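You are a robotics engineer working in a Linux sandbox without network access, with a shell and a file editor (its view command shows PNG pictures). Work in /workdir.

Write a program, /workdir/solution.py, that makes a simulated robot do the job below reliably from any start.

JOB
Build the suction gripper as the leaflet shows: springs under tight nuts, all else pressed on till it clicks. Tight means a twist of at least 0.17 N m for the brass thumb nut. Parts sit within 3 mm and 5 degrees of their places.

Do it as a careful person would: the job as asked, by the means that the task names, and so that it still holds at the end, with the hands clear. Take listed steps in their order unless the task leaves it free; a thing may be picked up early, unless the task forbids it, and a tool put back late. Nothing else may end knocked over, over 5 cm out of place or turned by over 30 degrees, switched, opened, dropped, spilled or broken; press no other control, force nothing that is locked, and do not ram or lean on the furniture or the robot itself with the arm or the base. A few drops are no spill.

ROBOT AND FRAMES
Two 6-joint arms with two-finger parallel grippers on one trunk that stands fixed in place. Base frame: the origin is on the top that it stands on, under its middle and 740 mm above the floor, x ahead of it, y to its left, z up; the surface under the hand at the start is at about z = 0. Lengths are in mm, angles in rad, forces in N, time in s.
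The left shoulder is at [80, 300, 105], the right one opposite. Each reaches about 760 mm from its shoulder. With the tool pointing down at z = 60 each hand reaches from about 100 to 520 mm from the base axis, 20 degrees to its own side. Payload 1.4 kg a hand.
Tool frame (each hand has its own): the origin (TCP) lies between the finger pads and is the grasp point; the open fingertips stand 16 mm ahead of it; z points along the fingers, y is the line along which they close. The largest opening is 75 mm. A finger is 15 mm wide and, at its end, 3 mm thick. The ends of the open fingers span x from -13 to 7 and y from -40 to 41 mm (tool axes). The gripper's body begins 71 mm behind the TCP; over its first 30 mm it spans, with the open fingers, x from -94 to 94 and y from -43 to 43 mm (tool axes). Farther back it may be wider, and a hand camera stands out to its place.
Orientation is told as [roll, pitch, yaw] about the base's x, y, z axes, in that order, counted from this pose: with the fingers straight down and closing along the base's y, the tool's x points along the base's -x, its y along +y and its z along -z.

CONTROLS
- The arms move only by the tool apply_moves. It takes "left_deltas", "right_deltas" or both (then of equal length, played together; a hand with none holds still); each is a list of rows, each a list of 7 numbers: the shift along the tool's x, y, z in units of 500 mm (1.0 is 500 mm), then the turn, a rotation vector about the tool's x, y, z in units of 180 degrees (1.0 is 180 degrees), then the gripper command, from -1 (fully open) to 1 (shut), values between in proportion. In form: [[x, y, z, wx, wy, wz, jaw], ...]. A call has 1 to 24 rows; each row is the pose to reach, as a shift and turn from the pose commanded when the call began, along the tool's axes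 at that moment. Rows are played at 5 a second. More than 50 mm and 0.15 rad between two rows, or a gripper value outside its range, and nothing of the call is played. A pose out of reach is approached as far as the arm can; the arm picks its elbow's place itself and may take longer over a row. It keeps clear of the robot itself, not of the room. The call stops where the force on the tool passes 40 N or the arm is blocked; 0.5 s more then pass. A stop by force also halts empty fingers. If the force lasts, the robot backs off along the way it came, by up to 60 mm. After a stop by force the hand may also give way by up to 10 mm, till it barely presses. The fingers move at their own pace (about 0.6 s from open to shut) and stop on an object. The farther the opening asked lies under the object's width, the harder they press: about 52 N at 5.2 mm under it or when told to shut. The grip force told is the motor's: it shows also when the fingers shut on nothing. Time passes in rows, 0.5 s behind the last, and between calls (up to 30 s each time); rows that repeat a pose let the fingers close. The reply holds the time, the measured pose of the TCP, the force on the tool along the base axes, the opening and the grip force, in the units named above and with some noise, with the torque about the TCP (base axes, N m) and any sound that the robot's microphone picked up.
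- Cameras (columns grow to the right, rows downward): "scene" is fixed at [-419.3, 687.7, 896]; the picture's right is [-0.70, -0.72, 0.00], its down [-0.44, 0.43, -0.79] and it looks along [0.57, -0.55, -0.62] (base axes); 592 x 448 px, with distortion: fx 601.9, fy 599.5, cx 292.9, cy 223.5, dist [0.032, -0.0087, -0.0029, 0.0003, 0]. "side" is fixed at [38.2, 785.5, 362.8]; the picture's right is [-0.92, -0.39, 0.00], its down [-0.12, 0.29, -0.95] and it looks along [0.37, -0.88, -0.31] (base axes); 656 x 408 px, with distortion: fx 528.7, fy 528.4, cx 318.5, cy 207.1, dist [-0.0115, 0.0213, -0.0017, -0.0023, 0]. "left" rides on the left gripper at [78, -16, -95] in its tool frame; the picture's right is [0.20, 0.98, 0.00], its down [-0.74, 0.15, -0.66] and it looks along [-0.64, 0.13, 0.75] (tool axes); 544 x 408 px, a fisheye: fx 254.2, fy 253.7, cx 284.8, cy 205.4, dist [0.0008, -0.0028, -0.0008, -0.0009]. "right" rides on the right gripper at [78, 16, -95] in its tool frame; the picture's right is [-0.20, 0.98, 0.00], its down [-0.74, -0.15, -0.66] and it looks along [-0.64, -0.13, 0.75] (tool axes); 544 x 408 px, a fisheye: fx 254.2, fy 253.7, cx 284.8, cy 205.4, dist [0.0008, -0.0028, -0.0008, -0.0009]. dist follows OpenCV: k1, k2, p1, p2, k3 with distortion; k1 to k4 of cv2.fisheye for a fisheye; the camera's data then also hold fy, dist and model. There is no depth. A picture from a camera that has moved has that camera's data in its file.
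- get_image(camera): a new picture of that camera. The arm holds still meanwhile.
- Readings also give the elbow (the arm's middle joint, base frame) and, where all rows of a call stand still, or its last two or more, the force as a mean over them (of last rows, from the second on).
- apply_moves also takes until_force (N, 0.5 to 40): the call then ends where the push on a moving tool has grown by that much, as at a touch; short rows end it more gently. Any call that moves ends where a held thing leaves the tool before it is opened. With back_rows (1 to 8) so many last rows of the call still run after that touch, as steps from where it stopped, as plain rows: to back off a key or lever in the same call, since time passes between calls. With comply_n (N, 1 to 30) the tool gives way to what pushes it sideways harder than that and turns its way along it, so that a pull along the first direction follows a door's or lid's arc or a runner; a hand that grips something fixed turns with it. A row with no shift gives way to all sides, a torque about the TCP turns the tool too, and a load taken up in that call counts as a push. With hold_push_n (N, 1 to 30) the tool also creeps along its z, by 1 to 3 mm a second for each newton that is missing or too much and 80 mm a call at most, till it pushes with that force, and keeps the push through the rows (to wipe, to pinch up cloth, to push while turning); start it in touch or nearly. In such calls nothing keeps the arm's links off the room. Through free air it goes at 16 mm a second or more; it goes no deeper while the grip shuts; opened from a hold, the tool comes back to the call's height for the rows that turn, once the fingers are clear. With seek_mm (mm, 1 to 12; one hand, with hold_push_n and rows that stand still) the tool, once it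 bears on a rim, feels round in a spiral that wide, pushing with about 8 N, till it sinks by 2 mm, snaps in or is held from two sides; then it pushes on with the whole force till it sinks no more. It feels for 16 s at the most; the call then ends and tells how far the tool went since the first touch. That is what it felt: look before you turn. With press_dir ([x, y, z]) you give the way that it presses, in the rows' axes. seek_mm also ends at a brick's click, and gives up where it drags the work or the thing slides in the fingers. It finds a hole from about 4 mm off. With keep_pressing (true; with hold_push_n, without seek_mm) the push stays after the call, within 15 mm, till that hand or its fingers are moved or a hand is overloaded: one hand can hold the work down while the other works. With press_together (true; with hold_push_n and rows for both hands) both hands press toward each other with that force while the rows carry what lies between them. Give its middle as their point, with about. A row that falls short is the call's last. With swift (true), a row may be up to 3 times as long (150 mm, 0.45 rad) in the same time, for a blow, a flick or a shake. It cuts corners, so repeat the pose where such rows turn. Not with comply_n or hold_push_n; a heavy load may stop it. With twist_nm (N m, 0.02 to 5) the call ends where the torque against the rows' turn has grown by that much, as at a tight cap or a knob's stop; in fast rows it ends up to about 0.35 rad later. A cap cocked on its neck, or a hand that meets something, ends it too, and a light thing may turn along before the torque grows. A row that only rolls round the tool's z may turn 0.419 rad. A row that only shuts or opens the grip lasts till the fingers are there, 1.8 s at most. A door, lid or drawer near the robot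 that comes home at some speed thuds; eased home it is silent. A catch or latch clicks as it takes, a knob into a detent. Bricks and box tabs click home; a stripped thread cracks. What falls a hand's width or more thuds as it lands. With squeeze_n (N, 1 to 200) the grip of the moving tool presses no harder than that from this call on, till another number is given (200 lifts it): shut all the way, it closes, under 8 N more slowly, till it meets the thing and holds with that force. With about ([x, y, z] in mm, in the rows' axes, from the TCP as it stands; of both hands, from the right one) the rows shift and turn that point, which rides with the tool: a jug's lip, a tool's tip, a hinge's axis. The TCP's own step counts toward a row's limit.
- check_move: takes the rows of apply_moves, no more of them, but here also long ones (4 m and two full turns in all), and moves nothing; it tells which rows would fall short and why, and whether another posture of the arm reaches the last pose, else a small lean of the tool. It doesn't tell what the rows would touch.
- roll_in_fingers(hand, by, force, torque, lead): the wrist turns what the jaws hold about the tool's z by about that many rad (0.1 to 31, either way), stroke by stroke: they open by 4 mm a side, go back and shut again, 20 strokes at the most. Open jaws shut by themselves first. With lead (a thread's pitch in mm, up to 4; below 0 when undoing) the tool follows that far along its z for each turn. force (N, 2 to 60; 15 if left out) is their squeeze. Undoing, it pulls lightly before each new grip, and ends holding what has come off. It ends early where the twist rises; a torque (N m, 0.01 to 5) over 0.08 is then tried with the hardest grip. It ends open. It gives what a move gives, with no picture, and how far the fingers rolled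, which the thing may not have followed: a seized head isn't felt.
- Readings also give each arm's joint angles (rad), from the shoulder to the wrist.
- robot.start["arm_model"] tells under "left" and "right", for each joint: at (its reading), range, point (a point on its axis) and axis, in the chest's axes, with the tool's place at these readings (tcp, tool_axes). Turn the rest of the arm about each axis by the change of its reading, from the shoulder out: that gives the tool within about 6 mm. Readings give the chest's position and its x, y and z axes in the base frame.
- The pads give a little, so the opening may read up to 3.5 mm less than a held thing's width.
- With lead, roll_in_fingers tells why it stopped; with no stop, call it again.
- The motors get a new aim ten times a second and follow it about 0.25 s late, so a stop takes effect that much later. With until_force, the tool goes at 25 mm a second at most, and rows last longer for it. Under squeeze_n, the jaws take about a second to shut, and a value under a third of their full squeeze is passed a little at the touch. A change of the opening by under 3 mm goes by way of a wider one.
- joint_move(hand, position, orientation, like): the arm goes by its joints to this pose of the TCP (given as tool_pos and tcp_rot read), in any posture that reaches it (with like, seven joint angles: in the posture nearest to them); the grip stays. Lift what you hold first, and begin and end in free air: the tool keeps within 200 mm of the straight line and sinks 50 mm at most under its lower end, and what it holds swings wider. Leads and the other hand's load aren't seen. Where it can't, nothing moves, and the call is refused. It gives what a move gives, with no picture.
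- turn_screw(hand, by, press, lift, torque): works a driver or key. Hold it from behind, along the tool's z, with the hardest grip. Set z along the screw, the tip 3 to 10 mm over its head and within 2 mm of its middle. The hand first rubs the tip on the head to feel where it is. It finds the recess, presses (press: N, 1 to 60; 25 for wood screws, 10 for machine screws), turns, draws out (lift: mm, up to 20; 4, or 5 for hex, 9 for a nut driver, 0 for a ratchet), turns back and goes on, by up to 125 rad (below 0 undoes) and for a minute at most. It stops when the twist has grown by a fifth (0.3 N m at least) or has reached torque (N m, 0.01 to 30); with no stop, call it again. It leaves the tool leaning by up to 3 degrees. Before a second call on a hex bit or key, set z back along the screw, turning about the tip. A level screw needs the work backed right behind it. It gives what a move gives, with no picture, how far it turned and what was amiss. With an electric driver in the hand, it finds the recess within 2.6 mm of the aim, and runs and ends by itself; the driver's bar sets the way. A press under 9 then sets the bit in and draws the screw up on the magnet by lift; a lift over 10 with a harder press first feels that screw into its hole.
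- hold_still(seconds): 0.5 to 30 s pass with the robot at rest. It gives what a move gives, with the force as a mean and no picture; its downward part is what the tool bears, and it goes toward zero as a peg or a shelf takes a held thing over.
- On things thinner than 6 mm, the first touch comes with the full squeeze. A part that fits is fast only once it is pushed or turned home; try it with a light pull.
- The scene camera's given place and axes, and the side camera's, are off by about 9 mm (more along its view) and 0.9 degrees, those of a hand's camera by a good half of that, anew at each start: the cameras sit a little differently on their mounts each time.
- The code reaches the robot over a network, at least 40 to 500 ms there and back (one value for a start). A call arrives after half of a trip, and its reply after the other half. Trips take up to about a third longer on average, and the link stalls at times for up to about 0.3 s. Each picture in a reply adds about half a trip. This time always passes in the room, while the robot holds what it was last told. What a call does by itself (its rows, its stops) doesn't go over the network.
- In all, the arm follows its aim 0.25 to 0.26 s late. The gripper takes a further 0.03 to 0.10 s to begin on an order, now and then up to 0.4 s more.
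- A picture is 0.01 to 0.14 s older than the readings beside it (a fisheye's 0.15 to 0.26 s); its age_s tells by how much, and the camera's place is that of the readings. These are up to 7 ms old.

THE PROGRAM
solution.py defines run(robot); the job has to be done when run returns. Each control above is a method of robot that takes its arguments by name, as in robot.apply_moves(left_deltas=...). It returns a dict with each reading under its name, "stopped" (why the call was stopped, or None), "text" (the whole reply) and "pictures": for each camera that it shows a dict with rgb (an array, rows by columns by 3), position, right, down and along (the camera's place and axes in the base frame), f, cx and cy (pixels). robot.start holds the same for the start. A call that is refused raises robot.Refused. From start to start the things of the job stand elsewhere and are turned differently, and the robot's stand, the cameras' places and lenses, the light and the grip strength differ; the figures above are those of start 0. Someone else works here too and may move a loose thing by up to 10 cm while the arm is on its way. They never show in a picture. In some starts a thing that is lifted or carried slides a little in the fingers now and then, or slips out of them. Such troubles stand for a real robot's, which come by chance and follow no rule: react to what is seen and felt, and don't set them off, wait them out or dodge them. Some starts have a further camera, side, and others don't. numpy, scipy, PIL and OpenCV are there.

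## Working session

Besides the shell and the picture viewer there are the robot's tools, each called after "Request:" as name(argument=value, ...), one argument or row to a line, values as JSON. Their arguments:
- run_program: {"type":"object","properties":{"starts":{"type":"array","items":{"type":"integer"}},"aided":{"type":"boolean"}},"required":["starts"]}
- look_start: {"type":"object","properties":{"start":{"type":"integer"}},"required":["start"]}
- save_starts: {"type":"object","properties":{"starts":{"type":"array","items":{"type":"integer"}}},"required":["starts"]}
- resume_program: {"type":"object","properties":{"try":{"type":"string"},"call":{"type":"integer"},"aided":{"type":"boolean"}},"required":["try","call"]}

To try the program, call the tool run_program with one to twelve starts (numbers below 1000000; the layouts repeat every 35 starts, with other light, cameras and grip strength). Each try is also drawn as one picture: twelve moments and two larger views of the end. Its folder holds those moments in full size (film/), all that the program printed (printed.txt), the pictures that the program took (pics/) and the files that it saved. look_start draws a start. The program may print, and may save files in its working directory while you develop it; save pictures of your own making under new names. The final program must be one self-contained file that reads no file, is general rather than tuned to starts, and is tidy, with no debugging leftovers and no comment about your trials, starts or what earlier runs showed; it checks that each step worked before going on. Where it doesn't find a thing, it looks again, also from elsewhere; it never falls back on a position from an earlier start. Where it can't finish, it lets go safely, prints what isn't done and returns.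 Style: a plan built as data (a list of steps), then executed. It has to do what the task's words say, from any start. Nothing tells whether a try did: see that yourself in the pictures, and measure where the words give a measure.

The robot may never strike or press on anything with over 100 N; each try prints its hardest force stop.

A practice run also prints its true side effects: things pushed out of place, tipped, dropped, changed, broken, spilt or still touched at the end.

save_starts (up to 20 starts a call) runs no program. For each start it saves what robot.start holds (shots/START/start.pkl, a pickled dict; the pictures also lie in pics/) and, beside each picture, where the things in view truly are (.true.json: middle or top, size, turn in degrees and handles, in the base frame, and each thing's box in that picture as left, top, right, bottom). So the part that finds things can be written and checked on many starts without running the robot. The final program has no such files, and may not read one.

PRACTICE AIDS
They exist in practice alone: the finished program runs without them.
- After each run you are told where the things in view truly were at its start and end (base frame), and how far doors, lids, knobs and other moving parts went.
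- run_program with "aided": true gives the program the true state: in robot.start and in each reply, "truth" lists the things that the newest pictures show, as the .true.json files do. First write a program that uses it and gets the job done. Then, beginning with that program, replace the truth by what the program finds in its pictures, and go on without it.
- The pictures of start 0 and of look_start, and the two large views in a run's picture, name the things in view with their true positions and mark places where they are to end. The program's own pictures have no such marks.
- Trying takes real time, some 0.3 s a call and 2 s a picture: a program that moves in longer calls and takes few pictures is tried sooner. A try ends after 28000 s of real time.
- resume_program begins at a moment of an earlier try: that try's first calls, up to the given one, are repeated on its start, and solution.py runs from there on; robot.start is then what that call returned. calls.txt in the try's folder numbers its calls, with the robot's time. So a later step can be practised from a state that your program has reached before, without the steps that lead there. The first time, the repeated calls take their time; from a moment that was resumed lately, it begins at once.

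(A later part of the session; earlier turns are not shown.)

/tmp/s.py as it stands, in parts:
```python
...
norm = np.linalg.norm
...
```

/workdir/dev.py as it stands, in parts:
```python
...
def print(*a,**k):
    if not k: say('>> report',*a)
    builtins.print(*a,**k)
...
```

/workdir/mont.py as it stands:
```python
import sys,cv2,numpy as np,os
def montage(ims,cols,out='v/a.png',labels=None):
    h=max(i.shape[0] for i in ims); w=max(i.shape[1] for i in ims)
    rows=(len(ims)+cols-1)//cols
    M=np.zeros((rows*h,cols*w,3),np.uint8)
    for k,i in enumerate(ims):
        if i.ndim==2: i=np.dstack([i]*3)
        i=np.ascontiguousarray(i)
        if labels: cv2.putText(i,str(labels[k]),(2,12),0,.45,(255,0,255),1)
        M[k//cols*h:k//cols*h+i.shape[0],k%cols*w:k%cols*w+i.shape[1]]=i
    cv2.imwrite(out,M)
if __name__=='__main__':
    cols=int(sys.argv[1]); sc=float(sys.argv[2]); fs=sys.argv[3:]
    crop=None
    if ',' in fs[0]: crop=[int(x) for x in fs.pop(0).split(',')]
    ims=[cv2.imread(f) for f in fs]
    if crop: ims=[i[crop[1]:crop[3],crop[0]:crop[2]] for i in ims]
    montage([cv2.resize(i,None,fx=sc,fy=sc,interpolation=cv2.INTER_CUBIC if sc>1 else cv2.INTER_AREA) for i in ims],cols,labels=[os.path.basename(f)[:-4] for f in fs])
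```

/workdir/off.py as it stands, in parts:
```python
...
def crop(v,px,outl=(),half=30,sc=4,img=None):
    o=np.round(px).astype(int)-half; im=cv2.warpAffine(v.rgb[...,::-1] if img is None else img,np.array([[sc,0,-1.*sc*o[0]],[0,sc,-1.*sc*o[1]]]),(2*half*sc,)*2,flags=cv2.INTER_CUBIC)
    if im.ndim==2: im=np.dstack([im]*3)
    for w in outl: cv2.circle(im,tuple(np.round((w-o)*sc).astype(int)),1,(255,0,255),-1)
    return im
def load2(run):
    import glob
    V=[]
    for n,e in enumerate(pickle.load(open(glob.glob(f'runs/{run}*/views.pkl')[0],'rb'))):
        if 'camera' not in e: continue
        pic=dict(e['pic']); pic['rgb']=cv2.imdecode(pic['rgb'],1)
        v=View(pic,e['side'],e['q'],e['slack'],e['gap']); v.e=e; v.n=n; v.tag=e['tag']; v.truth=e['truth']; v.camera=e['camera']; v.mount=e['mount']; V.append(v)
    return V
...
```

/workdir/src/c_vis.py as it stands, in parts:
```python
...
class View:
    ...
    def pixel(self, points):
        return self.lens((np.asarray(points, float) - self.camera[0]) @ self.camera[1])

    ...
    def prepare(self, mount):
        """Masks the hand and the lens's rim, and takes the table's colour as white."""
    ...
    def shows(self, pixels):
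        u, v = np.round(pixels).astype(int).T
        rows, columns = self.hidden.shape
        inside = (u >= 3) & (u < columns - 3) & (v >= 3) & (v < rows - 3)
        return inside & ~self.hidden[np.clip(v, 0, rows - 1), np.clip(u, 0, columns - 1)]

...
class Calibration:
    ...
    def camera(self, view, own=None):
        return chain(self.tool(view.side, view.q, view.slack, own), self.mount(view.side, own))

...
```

```bash
cd /workdir && cat src/g_work.py
```

```text
# ---------------------------------------------------------------- where to look from

# Heading towards the middle of the bench, distance from the arm's base, height.
SURVEY = ((-0.15, 380, 180), (0.45, 380, 180), (1.0, 380, 180), (1.15, 190, 175), (0.1, 190, 175),
          (-0.95, 190, 175), (-0.7, 380, 180))
FAR_SURVEY = ((-0.9, 445, 165), (-0.4, 445, 165), (0.1, 445, 165), (0.6, 445, 165), (1.0, 445, 165),
              (1.35, 230, 175, 1.2), (-1.5, 250, 175))
PARKED = (-0.7, 250, 175)
# Forward and sideways of the plate's middle, height, spin.
OVER_PLATE = ((-10, 30, 165, -1.2), (20, -40, 165, -0.4), (-60, 30, 165, 0), (30, 20, 165, 0.4), (-10, -30, 165, 1.2))


def lookout(side, inward, far, height, spin_inward=0.0):
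    outward = rz(-side * inward)
    return shoulder(side) * (1, 1, 0) + outward @ (far, 0, height), outward @ attitude(-side * spin_inward, 0)


def overlook(side, target, ahead, aside, height, spin):
    """A pose over a place, as far as the arm reaches."""
    p = target + rz(heading(side, target)) @ (ahead, aside, 0)
    return lookout(side, -side * heading(side, p), np.clip(distance(side, p), 180, 460), height, -side * spin)


def circle(side, target, bench):
    """Poses that show a place from several sides, each as low as there is room for."""
    for spin in (-1.6, -0.8, 0, 0.8, 1.6):
        for height in (85, 110, 135, 155, 175):
            p, R = overlook(side, target, -40 * np.cos(spin), -40 * np.sin(spin), height, spin)
            points = hand_points(FULL_GAP, side) @ R.T + p
            if min(bench.gaps(points, bench.posts()).min() - 18, bench.leaflet_gaps(points).min()) > 0:
                yield p, R
                break


# ---------------------------------------------------------------- the work

class Builder:
    ATTEMPTS = 14

    def __init__(self, robot):
        self.calibration = Calibration({1: read_mount(robot.start, "left"), -1: read_mount(robot.start, "right")})
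        self.bench = Bench(self.calibration)
        self.sounds = Counter()
        self.arms = [Arm(robot, side, self.calibration, self.sounds) for side in (1, -1)]
        self.planner = Planner(self.bench, self.arms)
        self.arm = None       # the one at work
        self.held = None      # the part in its fingers
        self.grip = None      # that part's pose in the tool's frame
        self.goal = None      # the pose that it is being taken to
        self.refuge = None    # the pose in which to leave it if that fails
        self.snaps = 0        # how many clicks were heard before it was brought to its pin

    # ------------------------------------------------------------ moving

    def use(self, arm):
        """Changes arms. The one that has waited may have lost its aim when the other was stopped."""
        if self.arm is not arm:
            if self.arm:
                self.travel(lookout(self.arm.side, *PARKED))
            if arm:
                arm.regain()
            self.arm = arm

    def safe_height(self):
        return max(self.bench.top + (46 if self.held else 30), 145)

    def travel(self, pose):
        self.arm.travel(pose, self.safe_height())

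    def rise(self):
        self.arm.glide(raised(self.arm.pose, max(self.safe_height() - self.arm.pose[0][2], 0)), 15)

    # ------------------------------------------------------------ looking

    def take_in(self, view):
        """Places a picture's camera, correcting the calibration by the fittings in view."""
        view.prepare(self.calibration.mount(view.side))
        view.camera = self.calibration.camera(view)
        screens = [(self.held.kind.solids, chain(self.arm.pose, self.grip))] if self.held else []
        self.calibration.observe(view.behind(screens), self.bench.fittings())
        view.camera = self.calibration.camera(view)
        return view

    def look(self):
        return self.take_in(self.arm.look())

    def pictures(self, arm, poses):
        """Takes a picture from each of some poses, or from as near to it as the arm gets."""
        self.use(arm)
        for pose in poses:
            arm.opening = FULL_GAP
            with suppress(Stopped):
                self.travel(pose)
            yield arm.look()

    def look_from(self, arm, poses):
        return [self.take_in(view) for view in self.pictures(arm, poses)]

    def over_plate(self, arm):
        return [overlook(arm.side, self.calibration.on_plate((0, 0, 0))[0], *place) for place in OVER_PLATE]

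    def survey(self):
        """Finds the cameras' mounts, the plate, the arms' errors and the loose parts."""
        views = []
        for arm in self.arms:
            own = list(self.pictures(arm, [lookout(arm.side, *place) for place in SURVEY]))
            self.calibration.set_mount(arm.side, *fit_mount(own, self.calibration.mounts[arm.side]))
            views += own
        self.find_plate(views)
        for view in views:
            self.take_in(view)
        for arm in reversed(self.arms):
            views += self.look_from(arm, self.over_plate(arm))
        for view in views:
            view.camera = self.calibration.camera(view)
        self.bench.update(views)

    def find_plate(self, views):
        for far, inward, arm in product((300, 400), (0.7, 0.2, 1.0, 0.45), self.arms):
            guesses = []
            for view in views:
                view.prepare(self.calibration.mount(view.side))
                view.camera = self.calibration.camera(view)
                guesses += self.bench.guess_plate(view)
            agreeing, place = max(guesses, key=lambda guess: guess[0], default=(0, None))
            if agreeing >= 5:
                self.calibration.x[:3] = place
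                return
            views = list(self.pictures(arm, [lookout(arm.side, inward, far, 165)]))
        raise Trouble("the gripper plate was not found")

    def study(self, kind, place):
        """Looks at a place from several sides, and judges afresh how a part there lies."""
        for part in self.bench.loose(kind):
            if not part.sure:
                self.bench.forget(part)
        arm = min(self.arms, key=lambda arm: distance(arm.side, place) - 60 * (arm is self.arm))
        self.bench.update(self.look_from(arm, circle(arm.side, place, self.bench)))
        for part in self.bench.loose(kind):
            part.sure |= norm((part.middle - place)[:2]) < 50

    def search(self, kind):
        """Looks round, beginning under the hand, until all parts of a kind are known."""
        if kind in self.bench.missing():
            self.study(kind, self.arm.pose[0])
        arms = sorted(self.arms, key=lambda arm: arm is not self.arm)
        rounds = ([(arm, [lookout(arm.side, *place) for place in SURVEY]) for arm in arms]
                  + [(arm, self.over_plate(arm)) for arm in reversed(arms)]
                  + [(arm, [lookout(arm.side, *place) for place in FAR_SURVEY]) for arm in arms])
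        for count, (arm, poses) in enumerate(rounds if self.bench.loose(kind) else rounds * 2):
            for part in self.bench.loose(kind):
                if not part.sure:
                    self.study(kind, part.middle)
            if kind not in self.bench.missing():
                return
            if count >= len(arms):
                self.bench.upset.setdefault(kind, UP)
            self.bench.update(self.look_from(arm, poses))
        if not self.bench.loose(kind):
            raise Trouble(f"no {kind.name} was found")

    def is_seen(self, part, views):
        """Whether one of some pictures shows a part at its pose."""
        for view in views:
            fit = view.behind(self.bench.in_front(part, view)).spot(part.kind, part.pose, 8)[1]
            if fit.visible > 0.4 and fit.support > 0.45:
                return True
        return False

    def all_round(self, part):
        """Pictures of a part, from here and then, as far as they are asked for, from other sides."""
        yield self.look()
        for view in self.pictures(self.arm, circle(self.arm.side, part.middle, self.bench)):
            yield self.take_in(view)

    # ------------------------------------------------------------ picking up and setting down

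    def approach(self, carry):
        """Brings the open fingers round a part, correcting its place by two looks on the way."""
        arm, part = carry.arm, carry.part
        grasp = chain(invert(part.pose), carry.grasp)
        self.use(arm)
        arm.opening = carry.opening
        self.travel(raised(carry.grasp, 58))
        self.bench.update([self.look()])
        if part not in self.bench.parts:
            raise Trouble(f"the {part.kind.name} is no longer where it was")
        if self.planner.cost(arm, chain(part.pose, grasp), carry.opening, self.bench.posts(part), 0) == np.inf:
            raise Trouble(f"there is less room round the {part.kind.name} than it seemed")
        fingertips = carry.grasp[0] + FINGER_END * carry.grasp[1][:, 2]
        arm.settle(raised(chain(part.pose, grasp), part.top - fingertips[2] + 7), 2.5)
        pose, fit = locate(self.look().behind(self.bench.screens(part.level)).up_close(), part, 12)
        if fit.visible > 0.5 and fit.support < 0.35:
            self.bench.forget(part)
            raise Trouble(f"the {part.kind.name} does not show between the fingers")
        if fit.support > 0.45:
            part.pose = pose
        arm.settle(chain(part.pose, grasp), 1.8, 10)

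    def pick(self, carry):
        arm, part = carry.arm, carry.part
        self.planner.failed.append(carry.grasp)
        self.approach(carry)
        arm.set_opening(0, 5, squeeze_n=part.kind.squeeze)
        grip, width = centred(chain(invert(arm.pose), part.pose), part.kind)
        if not width - 7 < arm.gap < width + 3:
            self.bench.lose(part, part.pose[1][:, 2])
            self.bench.mirages += [part.middle] * (arm.gap < 3)
            raise Trouble(f"the fingers closed to {arm.gap} mm on the {part.kind.name}")
        self.planner.failed.pop()
        self.held, self.grip, self.goal = part, grip, carry.goal
        self.refuge = part.pose if carry.final else carry.goal
        self.grip = first_grip(self.look().behind(self.bench.screens(part.level)).up_close(), part.kind, grip)
        p, R = arm.pose
        arm.glide((p + 30 * UP + self.bench.off_plate(part), R), 10)

    def check_held(self):
        if self.arm.gap < EMPTY_GAP:
            raise Trouble(f"the {self.held.kind.name} has slipped out of the fingers")

    def check_grip(self, slight=0.1):
        """Checks that the part is still between the fingers, and where."""
        self.check_held()
        self.grip = later_grip(self.look().up_close(), self.held.kind, self.grip, slight)

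    def release(self, width=0):
        """Relaxes the arm and opens the fingers, if they are shut, round what they hold or a given width."""
        arm, self.held = self.arm, None
        if arm.opening == 0:
            with suppress(Stopped):
                arm.play([arm.q])
            arm.set_opening(min(max(arm.gap, width) + 15, FULL_GAP))

    def landing(self):
        """The tool's pose that rests the held part at its goal, as nearly so as the hand can lean."""
        kind, (p, R) = self.held.kind, self.goal
        place = (*(p + R[:, 2] * kind.height / 2)[:2], p[2] + (np.vstack(kind.solids) @ R[2]).min())
        tool = R @ self.grip[1].T
        lean = np.arctan2(-tool[2, 0], -tool[2, 2])
        tool = tool @ ry(lean - np.clip(lean, LEAN_BACK, max(Planner.LEANS)))
        return chain(resting(kind, np.array(place), tool @ self.grip[1]), invert(self.grip))

    def set_down(self):
        part = self.held
        self.travel(raised(self.landing(), 25))
        self.check_grip()
        self.arm.glide(raised(self.landing(), -3), 8)
        self.release()
        self.bench.upset[part.kind] = self.goal[1][:, 2]
        if not part.upright:
            self.bench.forget(part)
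        part.pose, part.seen_from = self.goal, Part.seen_from
        part.relays += 1

    # ------------------------------------------------------------ putting parts on

    def holding(self, height, offset=(0, 0)):
        """The tool's pose that has the held part at some height over its goal."""
        return chain((self.goal[0] + (*offset, height), self.goal[1]), invert(self.grip))

    def off(self):
        """Where the held part is, counted from its goal."""
        return chain(self.arm.pose, self.grip)[0] - self.goal[0]

    def take_aim(self, step, slight):
        """Looks at the held part over its pin. Returns by how much that changes where it is thought to be."""
        before, attitude_before = self.off(), self.grip[1]
        self.check_grip(slight)
        self.goal = self.calibration.on_plate(step.seat)[0], self.goal[1]
        pinch = chain(invert(self.grip), (FINGER_END * UP, UPRIGHT))[0][2]
        if abs(pinch - step.kind.pinch - 1) > 6.5 or norm(turn_of(attitude_before.T @ self.grip[1])) > 0.05:
            raise Trouble(f"the {step.kind.name} has shifted in the fingers")
        return (self.off() - before)[:2]

    def push(self, first, last, wiggle=0.0):
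        """Presses the held part down with a growing force, wiggling it to help it over an edge."""
        off = self.off()
        q = self.arm.joints(self.holding(off[2] - 1, off[:2]))
        forces = [wiggle * np.sin(k * np.pi / 3) * rz(self.arm.reply["t"] + 0.26 * k)[:, 0] - force * UP
                  for k, force in enumerate(np.linspace(first, last, 13 if wiggle else 3))]
        self.arm.play([q + self.arm.strain(q, self.grip[0], force) for force in forces + forces[-1:] * 2])
        self.check_held()

    def has_sunk(self, landed, depth):
        """Whether the held part has gone down by some depth since it landed, and not by sliding off its pin."""
        off = self.off()
        astray = norm((off - landed)[:2]) > 2.8 and norm(off[:2]) > 3.5
        return off[2] < landed[2] - depth and not astray

    def press(self, step, landed):
        """Presses the held part on, the harder the farther it sinks. Tells whether it has clicked."""
        for depth, forces in ((1.3, (9, 15)), (2.5, (10, 18, 3.0)), (6.0, (18, 26))):
            if self.sounds["snap"] == self.snaps and self.has_sunk(landed, depth):
                self.push(*forces)
        return self.sounds["snap"] > self.snaps

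    def lower(self, step, landed):
        """Slides the held part down its stud, past the shoulder under the tip. Tells whether it is on."""
        past = TIP.height + 3.5
        for depth in (1.3, 4, 5, 5):
            if self.has_sunk(landed, depth) and not self.has_sunk(landed, past):
                self.push(3, 9, 3.5)
        is_on = self.has_sunk(landed, 5)
        if self.has_sunk(landed, past):
            self.arm.glide(self.holding(THREAD_LENGTH if step.kind is NUT else 2, self.off()[:2]), 7)
        return is_on

    def dab(self, step, go_on):
        """Dabs the held part around the top of its pin until go_on, which takes it from there, succeeds."""
        arm, misses, bias, top, doubtful = self.arm, [], np.zeros(2), step.pin, False
        self.travel(self.holding(step.pin + 16))
        for count in range(26):
            if count % 6 == 0 or doubtful:
                if count:
                    arm.glide(self.holding(step.pin + 16, self.off()[:2]), 8)
                change = self.take_aim(step, 0.1 if count > 5 else 0.2)
                misses, top = [miss + change for miss in misses], step.pin
            offset = likeliest_offset(misses)
            arm.follow([arm.joints(self.holding(top + height, offset - bias)) for height in (7, 7, 4, 1.5, -1)])
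            landed = np.r_[self.off()[:2], top]
            bias += 0.3 * (landed[:2] - offset)
            self.push(3, 9, 2.2)
            if go_on(step, landed):
                return
            misses.append(landed[:2])
            doubtful, top = self.off()[2] < top - 4, max(step.pin, self.off()[2])
        raise Trouble(f"the {step.kind.name} did not go over its pin")

    def put_on(self, step):
        """Leaves the held part on its pin. One that slips out right over it may be on, too."""
        part, self.snaps = self.held, self.sounds["snap"]
        try:
            self.dab(step, self.press if step.fastening == "click" else self.lower)
        except Trouble:
            if self.sounds["snap"] == self.snaps and (self.arm.gap > EMPTY_GAP or norm(self.off()[:2]) > 5):
                raise
        part.pose, part.seat = self.goal, step.seat
        self.release()

    # ------------------------------------------------------------ making parts fast

    def check_spring(self, spring):
        """Makes sure that a spring has slid down. One that is perched on its stud is to be taken again."""
        perched = Part(SPRING, raised(spring.pose, STUD_TOP - TIP.height - PLATE_TOP))
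        for view in self.all_round(spring):
            if self.is_seen(spring, [view]):
                return
            if self.is_seen(perched, [view]):
                self.bench.parts.append(perched)
                break
        self.bench.lose(spring)
        raise Trouble("the spring is not down on its stud")

    def bears_twist(self, pose):
        """Grips a nut afresh and twists it. Tells whether it is tight, with a margin for the wrist's friction."""
        arm = self.arm
        self.release(NUT.width + 5)
        arm.settle(pose, 1.5)
        arm.set_opening(0, 5, squeeze_n=50)
        q = arm.q
        for twist in (0.75, 1.0, 1.25, 1.5):
            arm.play([q + arm.strain(q, PAD, 0 * UP, twist)] * 3)
            if arm.twist > TIGHT + 0.14:
                return arm.gap > NUT.width - 7
        return False

    def screw(self, nut):
        """Turns a nut down, stroke by stroke, until it is tight."""
        arm, poses = self.planner.stroke(nut)
        self.use(arm)
        arm.opening = NUT.width + 20
        self.travel(raised(poses[0], 30))
        self.look()
        arm.glide(poses[0], 10)
        stroke = np.array([arm.joints(pose) for pose in poses])
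        whole_turn = 2 * np.pi * THREAD_LENGTH / THREAD_PITCH
        for _ in range(int(2 * whole_turn / abs(stroke[0, 5] - stroke[-1, 5]))):
            try:
                arm.opening = 0
                arm.follow([*[arm.q] * 3, *stroke[1:]], 3, -2 * UP, swift=True, squeeze_n=32, twist_nm=TIGHT)
                stiff = arm.twist > TIGHT or arm.gap < EMPTY_GAP
            except Stopped:
                stiff = True
            if stiff and self.bears_twist(poses[len(poses) // 2]):
                self.release()
                return
            if arm.gap < EMPTY_GAP:
                self.bench.lose(nut)
                raise Trouble("the nut is not on its stud")
            arm.opening = NUT.width + 20
            arm.follow([arm.q, arm.q, *stroke[norm(stroke - arm.q, axis=1).argmin()::-1]], 1, swift=True)
        raise Trouble("the nut did not come tight")

    def press_home(self, part):
        arm, pose, opening = self.planner.top_press(part)
        self.use(arm)
        self.travel(raised(pose, 50))
        if not self.is_seen(part, self.all_round(part)):
            self.bench.lose(part)
            raise Trouble(f"the {part.kind.name} has come off")
        arm.opening = opening
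        self.travel(raised(pose, 25))
        arm.settle(raised(pose, 14), 1.5)
        arm.glide(pose, 5)
        arm.play([arm.q + arm.strain(arm.q, PAD, -force * UP) for force in (8, 14, 20, 24, 24, 24)])
        self.rise()

    def check_clicks(self, near):
        """Every pressed part must have clicked once more than it has popped. If not, presses on one after another."""
        pressed = [part for part in self.bench.parts if part.seat and part.kind not in (SPRING, NUT)]
        suspects = sorted(pressed, key=lambda part: (norm(np.subtract(part.seat, near)[:2]), part.seat[2]))
        while self.sounds["snap"] - self.sounds["pop"] < len(pressed):
            if not suspects:
                raise Trouble("a pressed part has not clicked home")
            self.press_home(suspects.pop(0))

    # ------------------------------------------------------------ working off the plan

    def fetch(self, step):
        """Takes a part to a step's seat, or to where it can be taken there from."""
        carry = self.planner.choose(step)
        self.pick(carry)
        if carry.final:
            self.put_on(step)
        else:
            self.set_down()
        self.rise()

    def make_fast(self, step, part):
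        if step.fastening == "slide":
            self.check_spring(part)
        if step.fastening == "screw":
            self.screw(part)
            self.rise()
        self.check_clicks(step.seat)
        part.fast = True

    def recover(self):
        """Gets the hand free and clear after trouble."""
        part, self.goal = self.held, self.refuge
        for _ in range(3):
            if self.held and self.arm.gap > EMPTY_GAP:
                with suppress(Trouble):
                    self.set_down()
        if part:
            self.bench.lose(part, 0 * UP if self.held else self.goal[1][:, 2])
        for action in (self.release, self.rise):
            with suppress(Trouble):
                action()

    def undone(self, steps):
        return [step for step in steps if not (self.bench.at(step.seat) and self.bench.at(step.seat).fast)]

    def work_off(self, steps):
        """Always works on the first step that is not done, and gives up on one that has had its attempts."""
        attempts = Counter()
        while self.undone(steps):
            step = self.undone(steps)[0]
            attempts[step] += 1
            if attempts[step] > self.ATTEMPTS:
                raise Trouble(f"the {step} would not go on")
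            part = self.bench.at(step.seat)
            if not part:
                self.search(step.kind)
            try:
                if part:
                    self.make_fast(step, part)
                else:
                    self.fetch(step)
            except Trouble as trouble:
                print(f"Trying again, as {trouble}.")
                self.recover()


def run(robot):
    builder = Builder(robot)
    steps = leaflet_steps(builder.bench)
    try:
        builder.survey()
        steps = leaflet_steps(builder.bench)
        builder.work_off(steps)
        print("The gripper is built.")
    except Trouble as trouble:
        print(f"Giving up, as {trouble}.")
        for step in builder.undone(steps):
            print(f"Not done: the {step}.")
    with suppress(Trouble):
        builder.use(None)
```

```bash
cd /workdir && cat mk.sh m1.py m2.py off.py; ls; ls runs/028_start12 | head -20; ls runs/028_start12/pics | wc -l
```

```text
cat src/*.py devplates.py devhead.py dev.py "$@" > solution.py; python3 -m py_compile solution.py
WATCH=2700
main=job
WATCH=2700
RNG=np.random.default_rng(int(time.time()*1e6)%2**31); DROP=[None]
class Dropper:
    def __init__(s,r): s.r=r
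    def __getattr__(s,n): return getattr(s.r,n)
    def apply_moves(s,**k):
        if DROP[0]:
            rows=k.get('left_deltas') or k.get('right_deltas'); i=min(DROP[0],len(rows)-4); DROP[0]=None
            for r in rows[i:i+2]: r[6]=max(-1,1-2*(B[0].arm.gap+12)/75)
            say('>> INJECT',i,len(rows)); rows[i+4:]=[]; r=s.r.apply_moves(**k); a=B[0].arm; a.read(r); a.regain()
            if a.gap>EMPTY_GAP: a.set_opening(0,4)
            raise Stopped('injected drop')
        return s.r.apply_moves(**k)
_put=Builder.put_on; SEEN=set()
def _pp(s,step):
    if step not in SEEN and RNG.random()<.4: DROP[0]=int(RNG.integers(6,10))
    SEEN.add(step); _put(s,step)
Builder.put_on=_pp
def main(robot): job(Dropper(robot))
import os,pickle,time,sys
exec(''.join(open('src/'+f).read() for f in sorted(os.listdir('src'))))
import lay,devplates
from mont import montage
np.set_printoptions(precision=2,suppress=True,linewidth=220)
def load(run,st,nm=6):
    s0=pickle.load(open(f'shots/{st}/start.pkl','rb')); cal=Calibration({1:read_mount(s0,'left'),-1:read_mount(s0,'right')}); V=[]
    for e in pickle.load(open(f'runs/{run}/views.pkl','rb')):
        v=View(e['pic'],e['side'],e['q'],e['slack'],e['gap']); v.tag=e['tag']; v.truth=e['truth']; V.append(v)
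    for sg in(1,-1):
        vs=[v for v in V if v.side==sg and v.gap>74][:nm]
        if vs: cal.set_mount(sg,*fit_mount(vs,cal.mounts[sg]))
    cal.x[:2]=devplates.devplate(lay.things(st)); cal.P[:3,:3]=np.diag([.01,.01,1e-8])
    for v in V: v.prepare(cal.mount(v.side)); v.camera=cal.camera(v)
    return cal,V
def crop(v,px,outl=(),half=30,sc=4,img=None):
    o=np.round(px).astype(int)-half; im=cv2.warpAffine(v.rgb[...,::-1] if img is None else img,np.array([[sc,0,-1.*sc*o[0]],[0,sc,-1.*sc*o[1]]]),(2*half*sc,)*2,flags=cv2.INTER_CUBIC)
    if im.ndim==2: im=np.dstack([im]*3)
    for w in outl: cv2.circle(im,tuple(np.round((w-o)*sc).astype(int)),1,(255,0,255),-1)
    return im
def load2(run):
    import glob
    V=[]
    for n,e in enumerate(pickle.load(open(glob.glob(f'runs/{run}*/views.pkl')[0],'rb'))):
        if 'camera' not in e: continue
        pic=dict(e['pic']); pic['rgb']=cv2.imdecode(pic['rgb'],1)
        v=View(pic,e['side'],e['q'],e['slack'],e['gap']); v.e=e; v.n=n; v.tag=e['tag']; v.truth=e['truth']; v.camera=e['camera']; v.mount=e['mount']; V.append(v)
    return V
class FakeCal:
    def __init__(s,pl): s.x=np.array(pl)
    on_plate=Calibration.on_plate
def mkview(e):
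    pic=dict(e['pic']); pic['rgb']=cv2.imdecode(pic['rgb'],1)
    v=View(pic,e['side'],e['q'],e['slack'],e['gap']); v.camera=e['camera']; v.prepare(e['mount']); v.e=e; return v
KN={k.name:k for k in KIT}
__pycache__
aim.py
base0.py
calib.pkl
cams0.pkl
dev.py
devhead.py
devplates.py
e1.py
e1m.py
e2m.py
e3m.py
e4m.py
e4s.py
ed.py
hand.pkl
kin.py
last.sh
lay.py
lin.pkl
m1.py
m2.py
mk.sh
mont.py
names.py
obs.pkl
off.py
pics
plates.pkl
runs
setaim.sh
shots
solution.py
src
src_v1
src_v2
st.py
st2.py
st3.py
st4.py
start0
t1.py
t10.py
t11.py
t12.py
t13.py
t14.py
t2.py
t20.py
t21.py
t22.py
t23.py
t24.py
t25.py
t26.py
t27.py
t28.py
t29.py
t3.py
t30.py
t31.py
t4.py
t5.py
t6.py
t7.py
t8.py
t9.py
v
vis0.py
x1.py
xh.py
calls.txt
film
film.png
moves.pkl
out.txt
pics
printed.txt
solution.py
views.pkl
786
```

```bash
cd /workdir && tail -40 runs/028_start12/out.txt | cut -c1-220; cat t31.py
```

```text
look 372 pictures 6 [ 0.27  0.38 -0.06]
   follow6 r 2709.5 p [343.9 -18.8 164.8] lag [  1  17 -15  -3  16 -15] F [-2.8 -2.6 -1.3] M [-0.02, 0.02, 0.0] gap 75.2 0.0  
look 373 pictures 3 [-0.11  0.07  0.14]
   follow9 r 2712.3 p [349.2 -77.7 163.8] lag [ -8 -30  17  18  20 -13] F [2.1 2.1 0.6] M [0.04, -0.01, -0.02] gap 75.2 0.0  
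look 374 pictures 3 [-0.22 -0.01  0.07]
   follow26 r 2719.7 p [ 336.1 -650.6  167.5] lag [ -3  17   0   7 -18  10] F [-2.4  3.  -2.5] M [-0.04, 0.0, 0.07] gap 75.2 0.0  
look 375 pictures 0 [ 0. -0. -0.]
   follow9 r 2722.6 p [ 472.7 -472.9  167.3] lag [  2  25 -14  22 -11 -14] F [-1.4  0.  -1.4] M [-0.02, 0.03, -0.04] gap 75.2 0.0  
look 376 pictures 0 [ 0. -0. -0.]
   follow9 r 2725.2 p [ 504.  -252.6  167.4] lag [  1  22  -7  14 -10  -2] F [-2.3 -0.2 -1. ] M [-0.05, 0.0, -0.01] gap 75.2 0.0  
look 377 pictures 0 [ 0. -0. -0.]
   follow9 r 2727.9 p [427.4 -47.3 166.6] lag [ 5 16  0  7 -8 -2] F [-2.7 -2.6 -1.8] M [-0.04, -0.04, -0.01] gap 75.2 0.1  
look 378 pictures 1 [-1.07 -0.57 -0.42]
   follow7 r 2730.3 p [296.9  75.2 171.7] lag [  0 -15  13 -16  19 -11] F [ 0.  -0.7 -1. ] M [-0.04, 0.0, 0.02] gap 75.2 0.1  
look 379 pictures 2 [0.42 0.63 0.13]
   follow16 r 2734.8 p [110.7 -74.6 174.2] lag [ 10 -22  17  17  19 -15] F [0.8 1.7 1.4] M [0.04, 0.03, -0.06] gap 75.2 0.1  
look 380 pictures 1 [0.13 0.13 0.23]
   follow38 r 2747.5 p [  78.4 -547.9  173.4] lag [ -9  17 -28  18 -16  16] F [ 0.8  2.3 -1.8] M [-0.05, 0.02, 0.02] gap 75.2 0.1  
look 381 pictures 0 [-0. -0. -0.]
   follow9 r 2751.2 p [ 249.7 -462.   173.1] lag [ 10  17 -29  22 -13  -7] F [-1.   1.5 -1.6] M [0.0, 0.01, -0.05] gap 75.2 0.0  
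   before regain l 2697.6 p [251.2 461.  176.8] lag [ -4   9  -5 -26  16 -15] F [-0.4 -2.  -1.9] M [0.0, 0.0, 0.04] gap 74.7 0.2  
   regain l 2752.1 p [253.2 463.7 178.5] lag [ 2 -3 13  3 -1  2] F [0.5 1.1 1.3] M [0.01, 0.02, 0.04] gap 74.7 0.1  
   follow8 l 2754.8 p [335.9 646.5 164.9] lag [ -6  35 -41  -7   1  14] F [-1.9 -2.3 -1.8] M [-0.01, 0.04, -0.04] gap 74.7 0.2  
look 382 pictures 0 [-0. -0. -0.]
   follow9 l 2757.7 p [472.7 471.  165.6] lag [ -3   8  12   2 -16 -18] F [-2.8 -1.4 -1.7] M [0.06, -0.03, 0.01] gap 74.7 0.1  
look 383 pictures 0 [-0. -0. -0.]
   follow9 l 2760.4 p [503.5 253.9 166.5] lag [  2  24 -15  17  -9 -10] F [-3.7  0.7 -1.2] M [0.03, -0.04, 0.01] gap 74.7 0.1  
look 384 pictures 0 [-0. -0. -0.]
   follow9 l 2763.1 p [424.7  46.7 165.7] lag [ -1  22 -12   8 -11  12] F [-2.2  2.2 -2.2] M [-0.01, -0.01, -0.01] gap 74.7 0.0  
look 385 pictures 5 [-0.71 -0.35  0.13]
   follow7 l 2765.4 p [296.6 -73.8 159.5] lag [ -2 -32  -6 -15   2  -2] F [ 0.5 -0.5  0.8] M [0.0, 0.0, 0.01] gap 74.7 0.0  
look 386 pictures 6 [-1.02 -0.76 -0.13]
   follow18 l 2770.1 p [111.2  75.3 175.3] lag [ 10 -18  17 -16  19 -13] F [-0.2 -1.1  1.3] M [0.05, 0.05, 0.0] gap 74.7 0.1  
look 387 pictures 1 [ 0.35  0.37 -0.13]
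   follow38 l 2782.6 p [ 79.  547.2 174.2] lag [ -8  15 -21  11 -13  16] F [-0.7 -1.4 -1.3] M [0.06, 0.0, -0.04] gap 74.7 0.1  
look 388 pictures 0 [-0. -0.  0.]
>> report Giving up, as no suction cup was found.
>> report Not done: the suction cup at (-45, -85) on the plate.
   follow9 l 2786.1 p [249.8 460.3 173.8] lag [  6  12 -19   9 -14 -15] F [-1.2 -1.5 -1.2] M [0.09, -0.01, 0.01] gap 74.7 0.1  
END 1694s cpu 75
from off import *
ims=[];lab=[]
V=load2('027_start2')
for v in V:
    if v.n in(95,96,97,98,99,100):
        v.prepare(v.mount); c=v.lens((PAD-v.mount[0])@v.mount[1]); ims.append(crop(v,c-(0,20),(),70,3)); lab.append(str(v.n)+v.tag)
        print(v.n,[(t['centre'],t['tilt']) for t in v.truth if 'nut' in t['name'] or 'spring' in t['name'] if norm(np.array(t['centre'][:2])-(295,35))<30],[(round(t['centre'][2]),t['name']) for t in v.truth if t['centre'][2]>100])
montage(ims,3,labels=lab)
```

```bash
cd /workdir && cat dev.py devhead.py | cut -c1-260; cat > t32.py <<'E'
from off import *
ims=[];lab=[]
V=load2('028_start12')
tgt=np.array([569,-230,21.])
for v in V:
    if v.n>300:
        far=norm(tgt-v.camera[0])
        if far<420:
            v.prepare(v.mount); px=v.pixel(tgt)
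            if v.shows(px):
                print(v.n,round(far),px,[(t['centre'],t['tilt']) for t in v.truth if 'cup' in t['name'] and t['centre'][2]<60])
                ims.append(crop(v,px,(),60,3)); lab.append(str(v.n)+v.tag)
montage(ims[:12],4,labels=lab[:12])
print(V[-1].e.keys())
E
timeout 300 python3 t32.py
```

```text
VIEWS=[]; TRUTH=[None]; T0=time.time()
def _look(s):
    r=s.robot.get_image(camera=s.name); s.listen(r); v=View(r['pictures'][s.name],s.side,s.q,s.slack,s.gap); v.truth=TRUTH[0]=r.get('truth'); v.n=len(VIEWS)
    if 'heard' in r['text']: say('   IMG',r['text'][-60:])
    f=sys._getframe(1); tag=[]
    for _ in range(4):
        tag.append('%s'%f.f_code.co_name); f=f.f_back
    tag=[t for t in tag if t not in('look','w','<listcomp>')][0]; b=B[0]
    pic=dict(r['pictures'][s.name]); pic['rgb']=cv2.imencode('.png',pic['rgb'])[1]
    VIEWS.append(dict(pic=pic,side=s.side,q=s.q,slack=s.slack,gap=s.gap,truth=v.truth,tag=tag,move=len(MOVES),held=b.held and b.held.kind.name,grip=b.grip,parts=[(p.kind.name,p.pose,p.seat) for p in b.bench.parts]))
    return v
Arm.look=_look
_obs=Calibration.observe
def _o(s,v,f):
    b=s.tool(v.side,v.q,v.slack)[0]; r=_obs(s,v,f)
    if s is B[0].calibration:
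        say('look',v.n,VIEWS[v.n]['tag'],len(r),s.tool(v.side,v.q,v.slack)[0]-b); VIEWS[v.n].update(camera=v.camera,mount=s.mount(v.side),plate=s.x[:3].copy())
    return r
Calibration.observe=_o
def true_of(p):
    """estimated world point -> true frame, by way of the plate"""
    return B[0].bench.from_plate(p)+np.r_[PL[0],0] if PL[0] is not None else p
def nearest(kind,p):
    c=[t for t in TRUTH[0] or [] if t['name']==kind.name]
    if c:
        t=min(c,key=lambda t:norm(np.array(t['centre'])-true_of(p))); return 'true-est',np.array(t['centre'])-true_of(p),'tilt',t['tilt'],'yaw',t['yaw']
    return ()
def trace(cls,name,after=None,quiet=False):
    f=getattr(cls,name)
    def w(s,*a,**k):
        if not quiet: say('>>',name,*[x for x in a if isinstance(x,(Step,int,float,str,Trouble))],'%.0fs cpu %.0f'%(time.time()-T0,time.process_time()))
        r=f(s,*a,**k)
        if after: after(s,r,*a)
        return r
    setattr(cls,name,w)
def _map(s,r,*a):
    say('plate',s.calibration.x[:3],PL[0])
    for sg in(1,-1): o=s.calibration.own(sg); say(sg,o[:6]*57.3,o[6:9],o[20:23])
    TRUTH[0]=ROBOT[0].start.get('truth')
    for p in s.bench.parts: say('  map',p.kind.name,p.pose[0].round(),*nearest(p.kind,p.middle))
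    say('COUNT',[len(s.bench.loose(k)) for k in KIT])
def _grip(s,r,*a):
    if s.held:
        p,R=chain(s.arm.pose,s.grip); say('grip',s.held.kind.name,s.grip[0],'tilt %.1f'%np.degrees(np.arccos(min(1,R[2,2]))),*nearest(s.held.kind,p+R[:,2]*s.held.kind.height/2))
def _found(s,r,k,*a):
    for p in s.bench.loose(k):
        if k in s.bench.upset and (not a or norm((p.middle-a[0])[:2])<60): say('found',k.name,p.middle.round(),'axis',p.pose[1][:,2],p.sure,*nearest(k,p.middle))
def _carry(s,c,*a):
    if c: say('carry',c.arm.name,c.part.kind.name,c.part.pose[0],'cost %.1f lean %.2f'%(c.cost,np.arcsin(-c.grasp[1][2,0])),c.opening,c.goal[0],c.final)
B=[None]; PL=[None]; ROBOT=[None]
trace(Builder,'survey',_map); trace(Builder,'check_grip',_grip,True); trace(Planner,'choose',_carry,True)
trace(Builder,'push',lambda s,r,*a:say('push',a,'from',FROM[0],'off',s.off()),True)
trace(Builder,'is_seen',lambda s,r,p,*a:say('seen',p.kind.name,r,*nearest(p.kind,p.middle)),True)
trace(Builder,'make_fast',lambda s,r,st,p:say('DONE',st,dict(s.sounds)),True)
trace(Builder,'bears_twist',lambda s,r,*a:say('bears',r),True); trace(Builder,'study',_found)
for n in('fetch','pick','set_down','put_on','screw','press_home','recover'): trace(Builder,n)
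FROM=[None]; _push=Builder.push
def _pu(s,*a):
    FROM[0]=s.off(); return _push(s,*a)
Builder.push=_pu
import builtins
def print(*a,**k):
    if not k: say('>> report',*a)
    builtins.print(*a,**k)
job=run
_init=Builder.__init__
def _i(s,robot):
    B[0]=s; ROBOT[0]=robot; _init(s,robot)
    if robot.start.get('truth'): PL[0]=np.array(devplate(robot.start['truth']))
Builder.__init__=_i
def run(robot):
    watchdog(WATCH)
    try: main(robot)
    except BaseException: say(traceback.format_exc())
    finally: pickle.dump(VIEWS,open('views.pkl','wb')); pickle.dump(MOVES,open('moves.pkl','wb')); say('END %.0fs cpu %.0f'%(time.time()-T0,time.process_time()))
import signal, time, pickle, sys, traceback
np.set_printoptions(precision=2,suppress=True,linewidth=220)
OUT=None
def say(*a):
    global OUT
    if OUT is None: OUT=open('out.txt','w')
    print(*a,file=OUT,flush=True)
class Watchdog(BaseException): pass
def _alarm(*a): raise Watchdog()
def watchdog(n):
    try: signal.signal(signal.SIGALRM,_alarm); signal.alarm(n)
    except Exception as e: say('no watchdog',e)
_read=Arm.read
def _r(s,r):
    _read(s,r)
    s.extra=[l for l in r['text'].split('\n') if not l.startswith(('t:','left_','right_','chest','left joints','right joints'))]
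Arm.read=_r
def show(s,tag=''):
    r=s.reply
    say('  ',tag,s.name[0],r['t'],'p',s.pose[0].round(1),'lag',((s.aim-s.q)*1000).round().astype(int),'F',s.force,'M',r[s.name+'_moment'],'gap',s.gap,r[s.name+'_finger_force'],r['stopped'] or '',s.extra or '')
_play=Arm.play
MOVES=[]
def _p(s,aims,**o):
    _play(s,aims,**o); show(s,sys._getframe(1).f_code.co_name[:6]+str(len(aims))); MOVES.append(dict(side=s.side,aim=s.aim,q=s.q,F=s.force,M=s.reply[s.name+'_moment'],gap=s.gap,fr=s.friction.copy(),t=s.reply['t']))
Arm.play=_p
_regain=Arm.regain
def _rg(s,*a):
    show(s,'before regain'); _regain(s,*a); show(s,'regain')
Arm.regain=_rg
304 190 [441.12  81.86] [([565.0, -347.0, 19.0], 0), ([569.0, -230.0, 21.0], 32)]
305 170 [462.06 109.6 ] [([565.0, -347.0, 19.0], 0), ([569.0, -230.0, 21.0], 32)]
306 157 [484.9  151.44] [([565.0, -347.0, 19.0], 0), ([569.0, -230.0, 21.0], 32)]
307 351 [165.19 180.03] [([569.0, -230.0, 21.0], 32)]
309 395 [286.06 268.03] [([569.0, -230.0, 21.0], 32)]
311 309 [100.99 195.61] [([569.0, -230.0, 21.0], 32)]
312 280 [106.66  39.29] [([569.0, -230.0, 21.0], 32)]
313 333 [407.93 135.95] [([569.0, -230.0, 21.0], 32)]
314 351 [172.9  167.59] [([569.0, -230.0, 21.0], 32)]
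333 388 [155.92 220.79] [([569.0, -230.0, 21.0], 32)]
339 267 [298.81 110.67] [([569.0, -230.0, 21.0], 32)]
340 345 [ 86.41 136.2 ] [([569.0, -230.0, 21.0], 32)]
351 332 [406.   138.24] [([569.0, -230.0, 21.0], 32)]
352 353 [173.9  176.37] [([569.0, -230.0, 21.0], 32)]
371 388 [155.58 221.17] [([569.0, -230.0, 21.0], 32)]
377 267 [298.96 111.61] [([569.0, -230.0, 21.0], 32)]
378 345 [ 89.17 137.64] [([569.0, -230.0, 21.0], 32)]
dict_keys(['pic', 'side', 'q', 'slack', 'gap', 'truth', 'tag', 'move', 'held', 'grip', 'parts', 'camera', 'mount', 'plate'])
```

View /workdir/v/a.png

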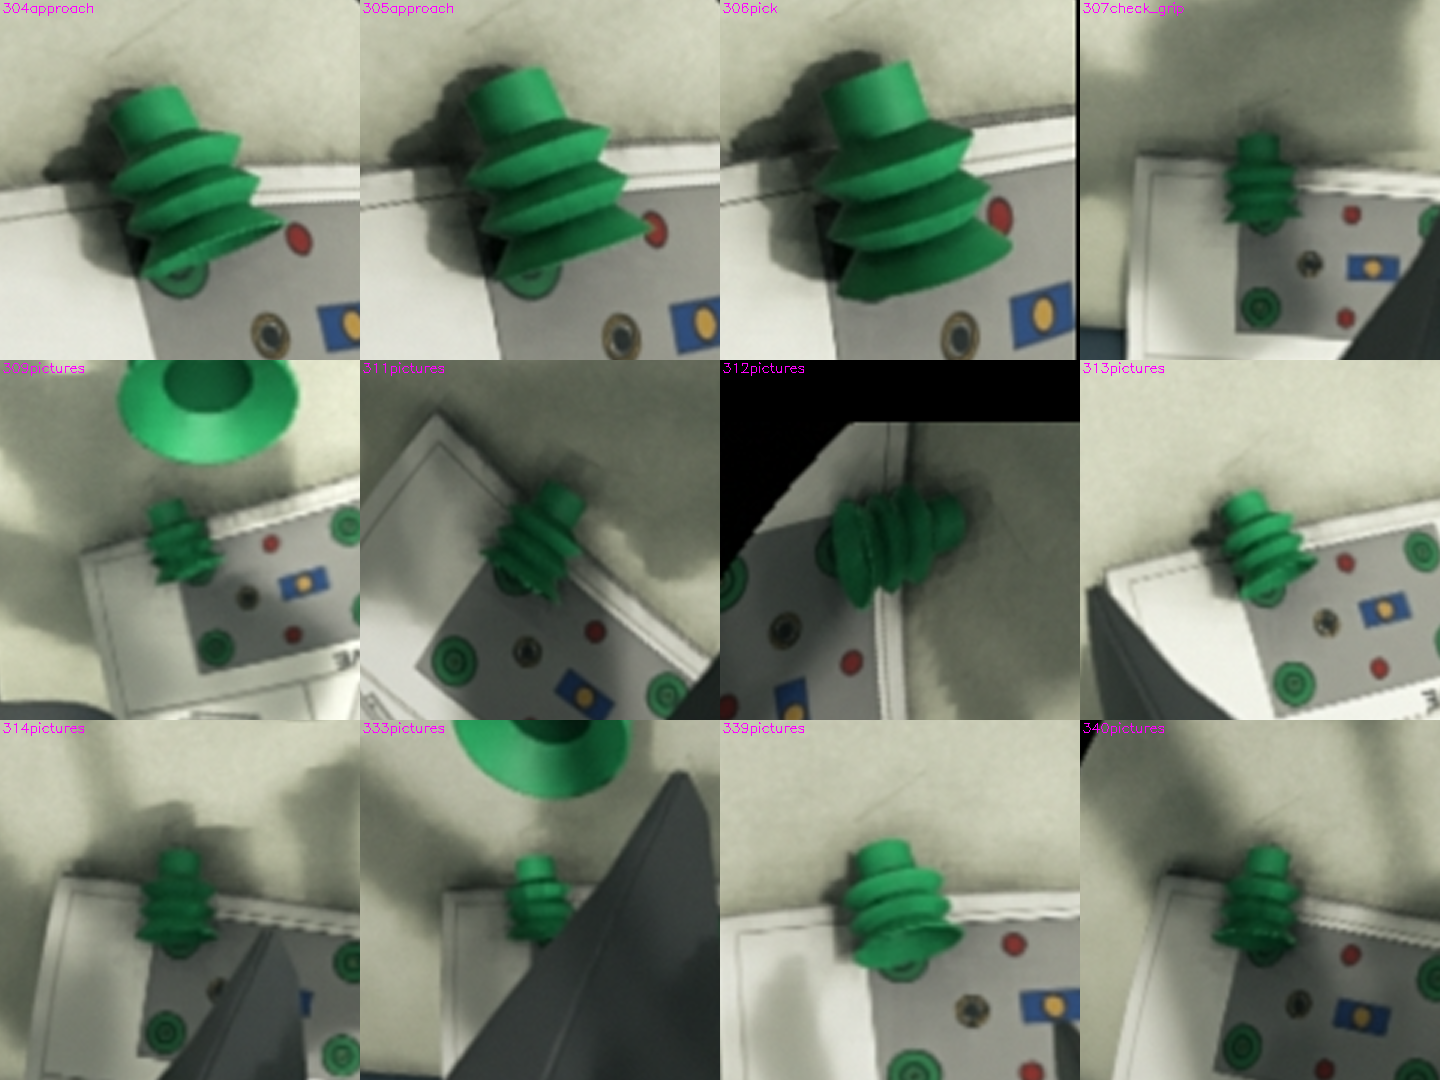

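```bash
cd /workdir && grep -n -i "cup" runs/028_start12/out.txt | cut -c1-200 | head -60
```

```text
71:  map suction cup [ 362. -256.    0.] true-est [ 1.35 -0.77 -0.  ] tilt 0 yaw 74.0
72:  map suction cup [ 482. -166.    0.] true-est [ 0.22  0.45 -0.  ] tilt 0 yaw -82.0
75:  map suction cup [ 280. -265.    0.] true-est [82.89  8.1  -0.  ] tilt 0 yaw 74.0
76:  map suction cup [ 565. -347.    0.] true-est [-0.76  0.21 -0.  ] tilt 0 yaw -8.0
1141:>> fetch suction cup at (45, 85) on the plate 1143s cpu 45
1142:carry right suction cup [ 362.9  -256.61    0.  ] cost 0.6 lean 0.30 56 [383.    34.42  94.  ] True
1155:>> put_on suction cup at (45, 85) on the plate 1154s cpu 47
1186:found suction cup [ 355. -222.   18.] axis [-0.49 -0.87  0.  ] True true-est [ 0.07  1.42 -0.3 ] tilt 90 yaw -31.0
1187:>> fetch suction cup at (45, 85) on the plate 1182s cpu 49
1188:carry right suction cup [ 364.18 -205.6    18.3 ] cost 2.3 lean 0.70 55 [ 414.69 -288.59    1.8 ] False
1202:grip suction cup [-12.67   1.06  18.39] tilt 11.4 true-est [-0.58  0.13 -6.84] tilt 12 yaw -109.0
1218:found suction cup [ 412. -288.   19.] axis [0. 0. 1.] True true-est [-0.13  0.68 -0.  ] tilt 0 yaw -110.0
1219:>> fetch suction cup at (45, 85) on the plate 1212s cpu 51
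1220:carry right suction cup [ 281.52 -265.77    0.  ] cost 0.6 lean 0.30 56 [382.89  34.39  94.  ] True
1230:>> put_on suction cup at (45, 85) on the plate 1225s cpu 52
1233:grip suction cup [ 1.67  0.06 31.16] tilt 0.3 true-est [  99.04 -201.87 -115.32] tilt 0 yaw -82.0
1242:DONE suction cup at (45, 85) on the plate {'snap': 6, 'thud': 4}
1243:>> fetch suction cup at (-45, 85) on the plate 1235s cpu 52
1244:carry right suction cup [ 412.11 -288.19    0.  ] cost 0.1 lean 0.20 56 [292.83  34.1   94.  ] True
1256:>> put_on suction cup at (-45, 85) on the plate 1244s cpu 53
1361:>> fetch suction cup at (-45, 85) on the plate 1345s cpu 58
1362:carry right suction cup [ 480.7 -165.9    0. ] cost 0.2 lean 0.20 56 [292.62  34.25  94.  ] True
1376:>> put_on suction cup at (-45, 85) on the plate 1354s cpu 59
1379:grip suction cup [-2.15  0.2  30.15] tilt 1.0 true-est [ 0.34  1.16 -1.46] tilt 1 yaw -44.0
1391:DONE suction cup at (-45, 85) on the plate {'snap': 7, 'thud': 5}
1488:>> fetch suction cup at (45, -85) on the plate 1475s cpu 64
1489:carry right suction cup [ 565.41 -346.63    0.  ] cost 1.3 lean 0.40 56 [ 383.03 -135.69   94.  ] True
1505:>> put_on suction cup at (45, -85) on the plate 1487s cpu 65
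1508:grip suction cup [ 3.1   0.23 30.61] tilt 0.4 true-est [ 1.29  0.53 -0.18] tilt 0 yaw 24.0
1520:DONE suction cup at (45, -85) on the plate {'snap': 8, 'thud': 5}
1705:>> report Giving up, as no suction cup was found.
1706:>> report Not done: the suction cup at (-45, -85) on the plate.
```

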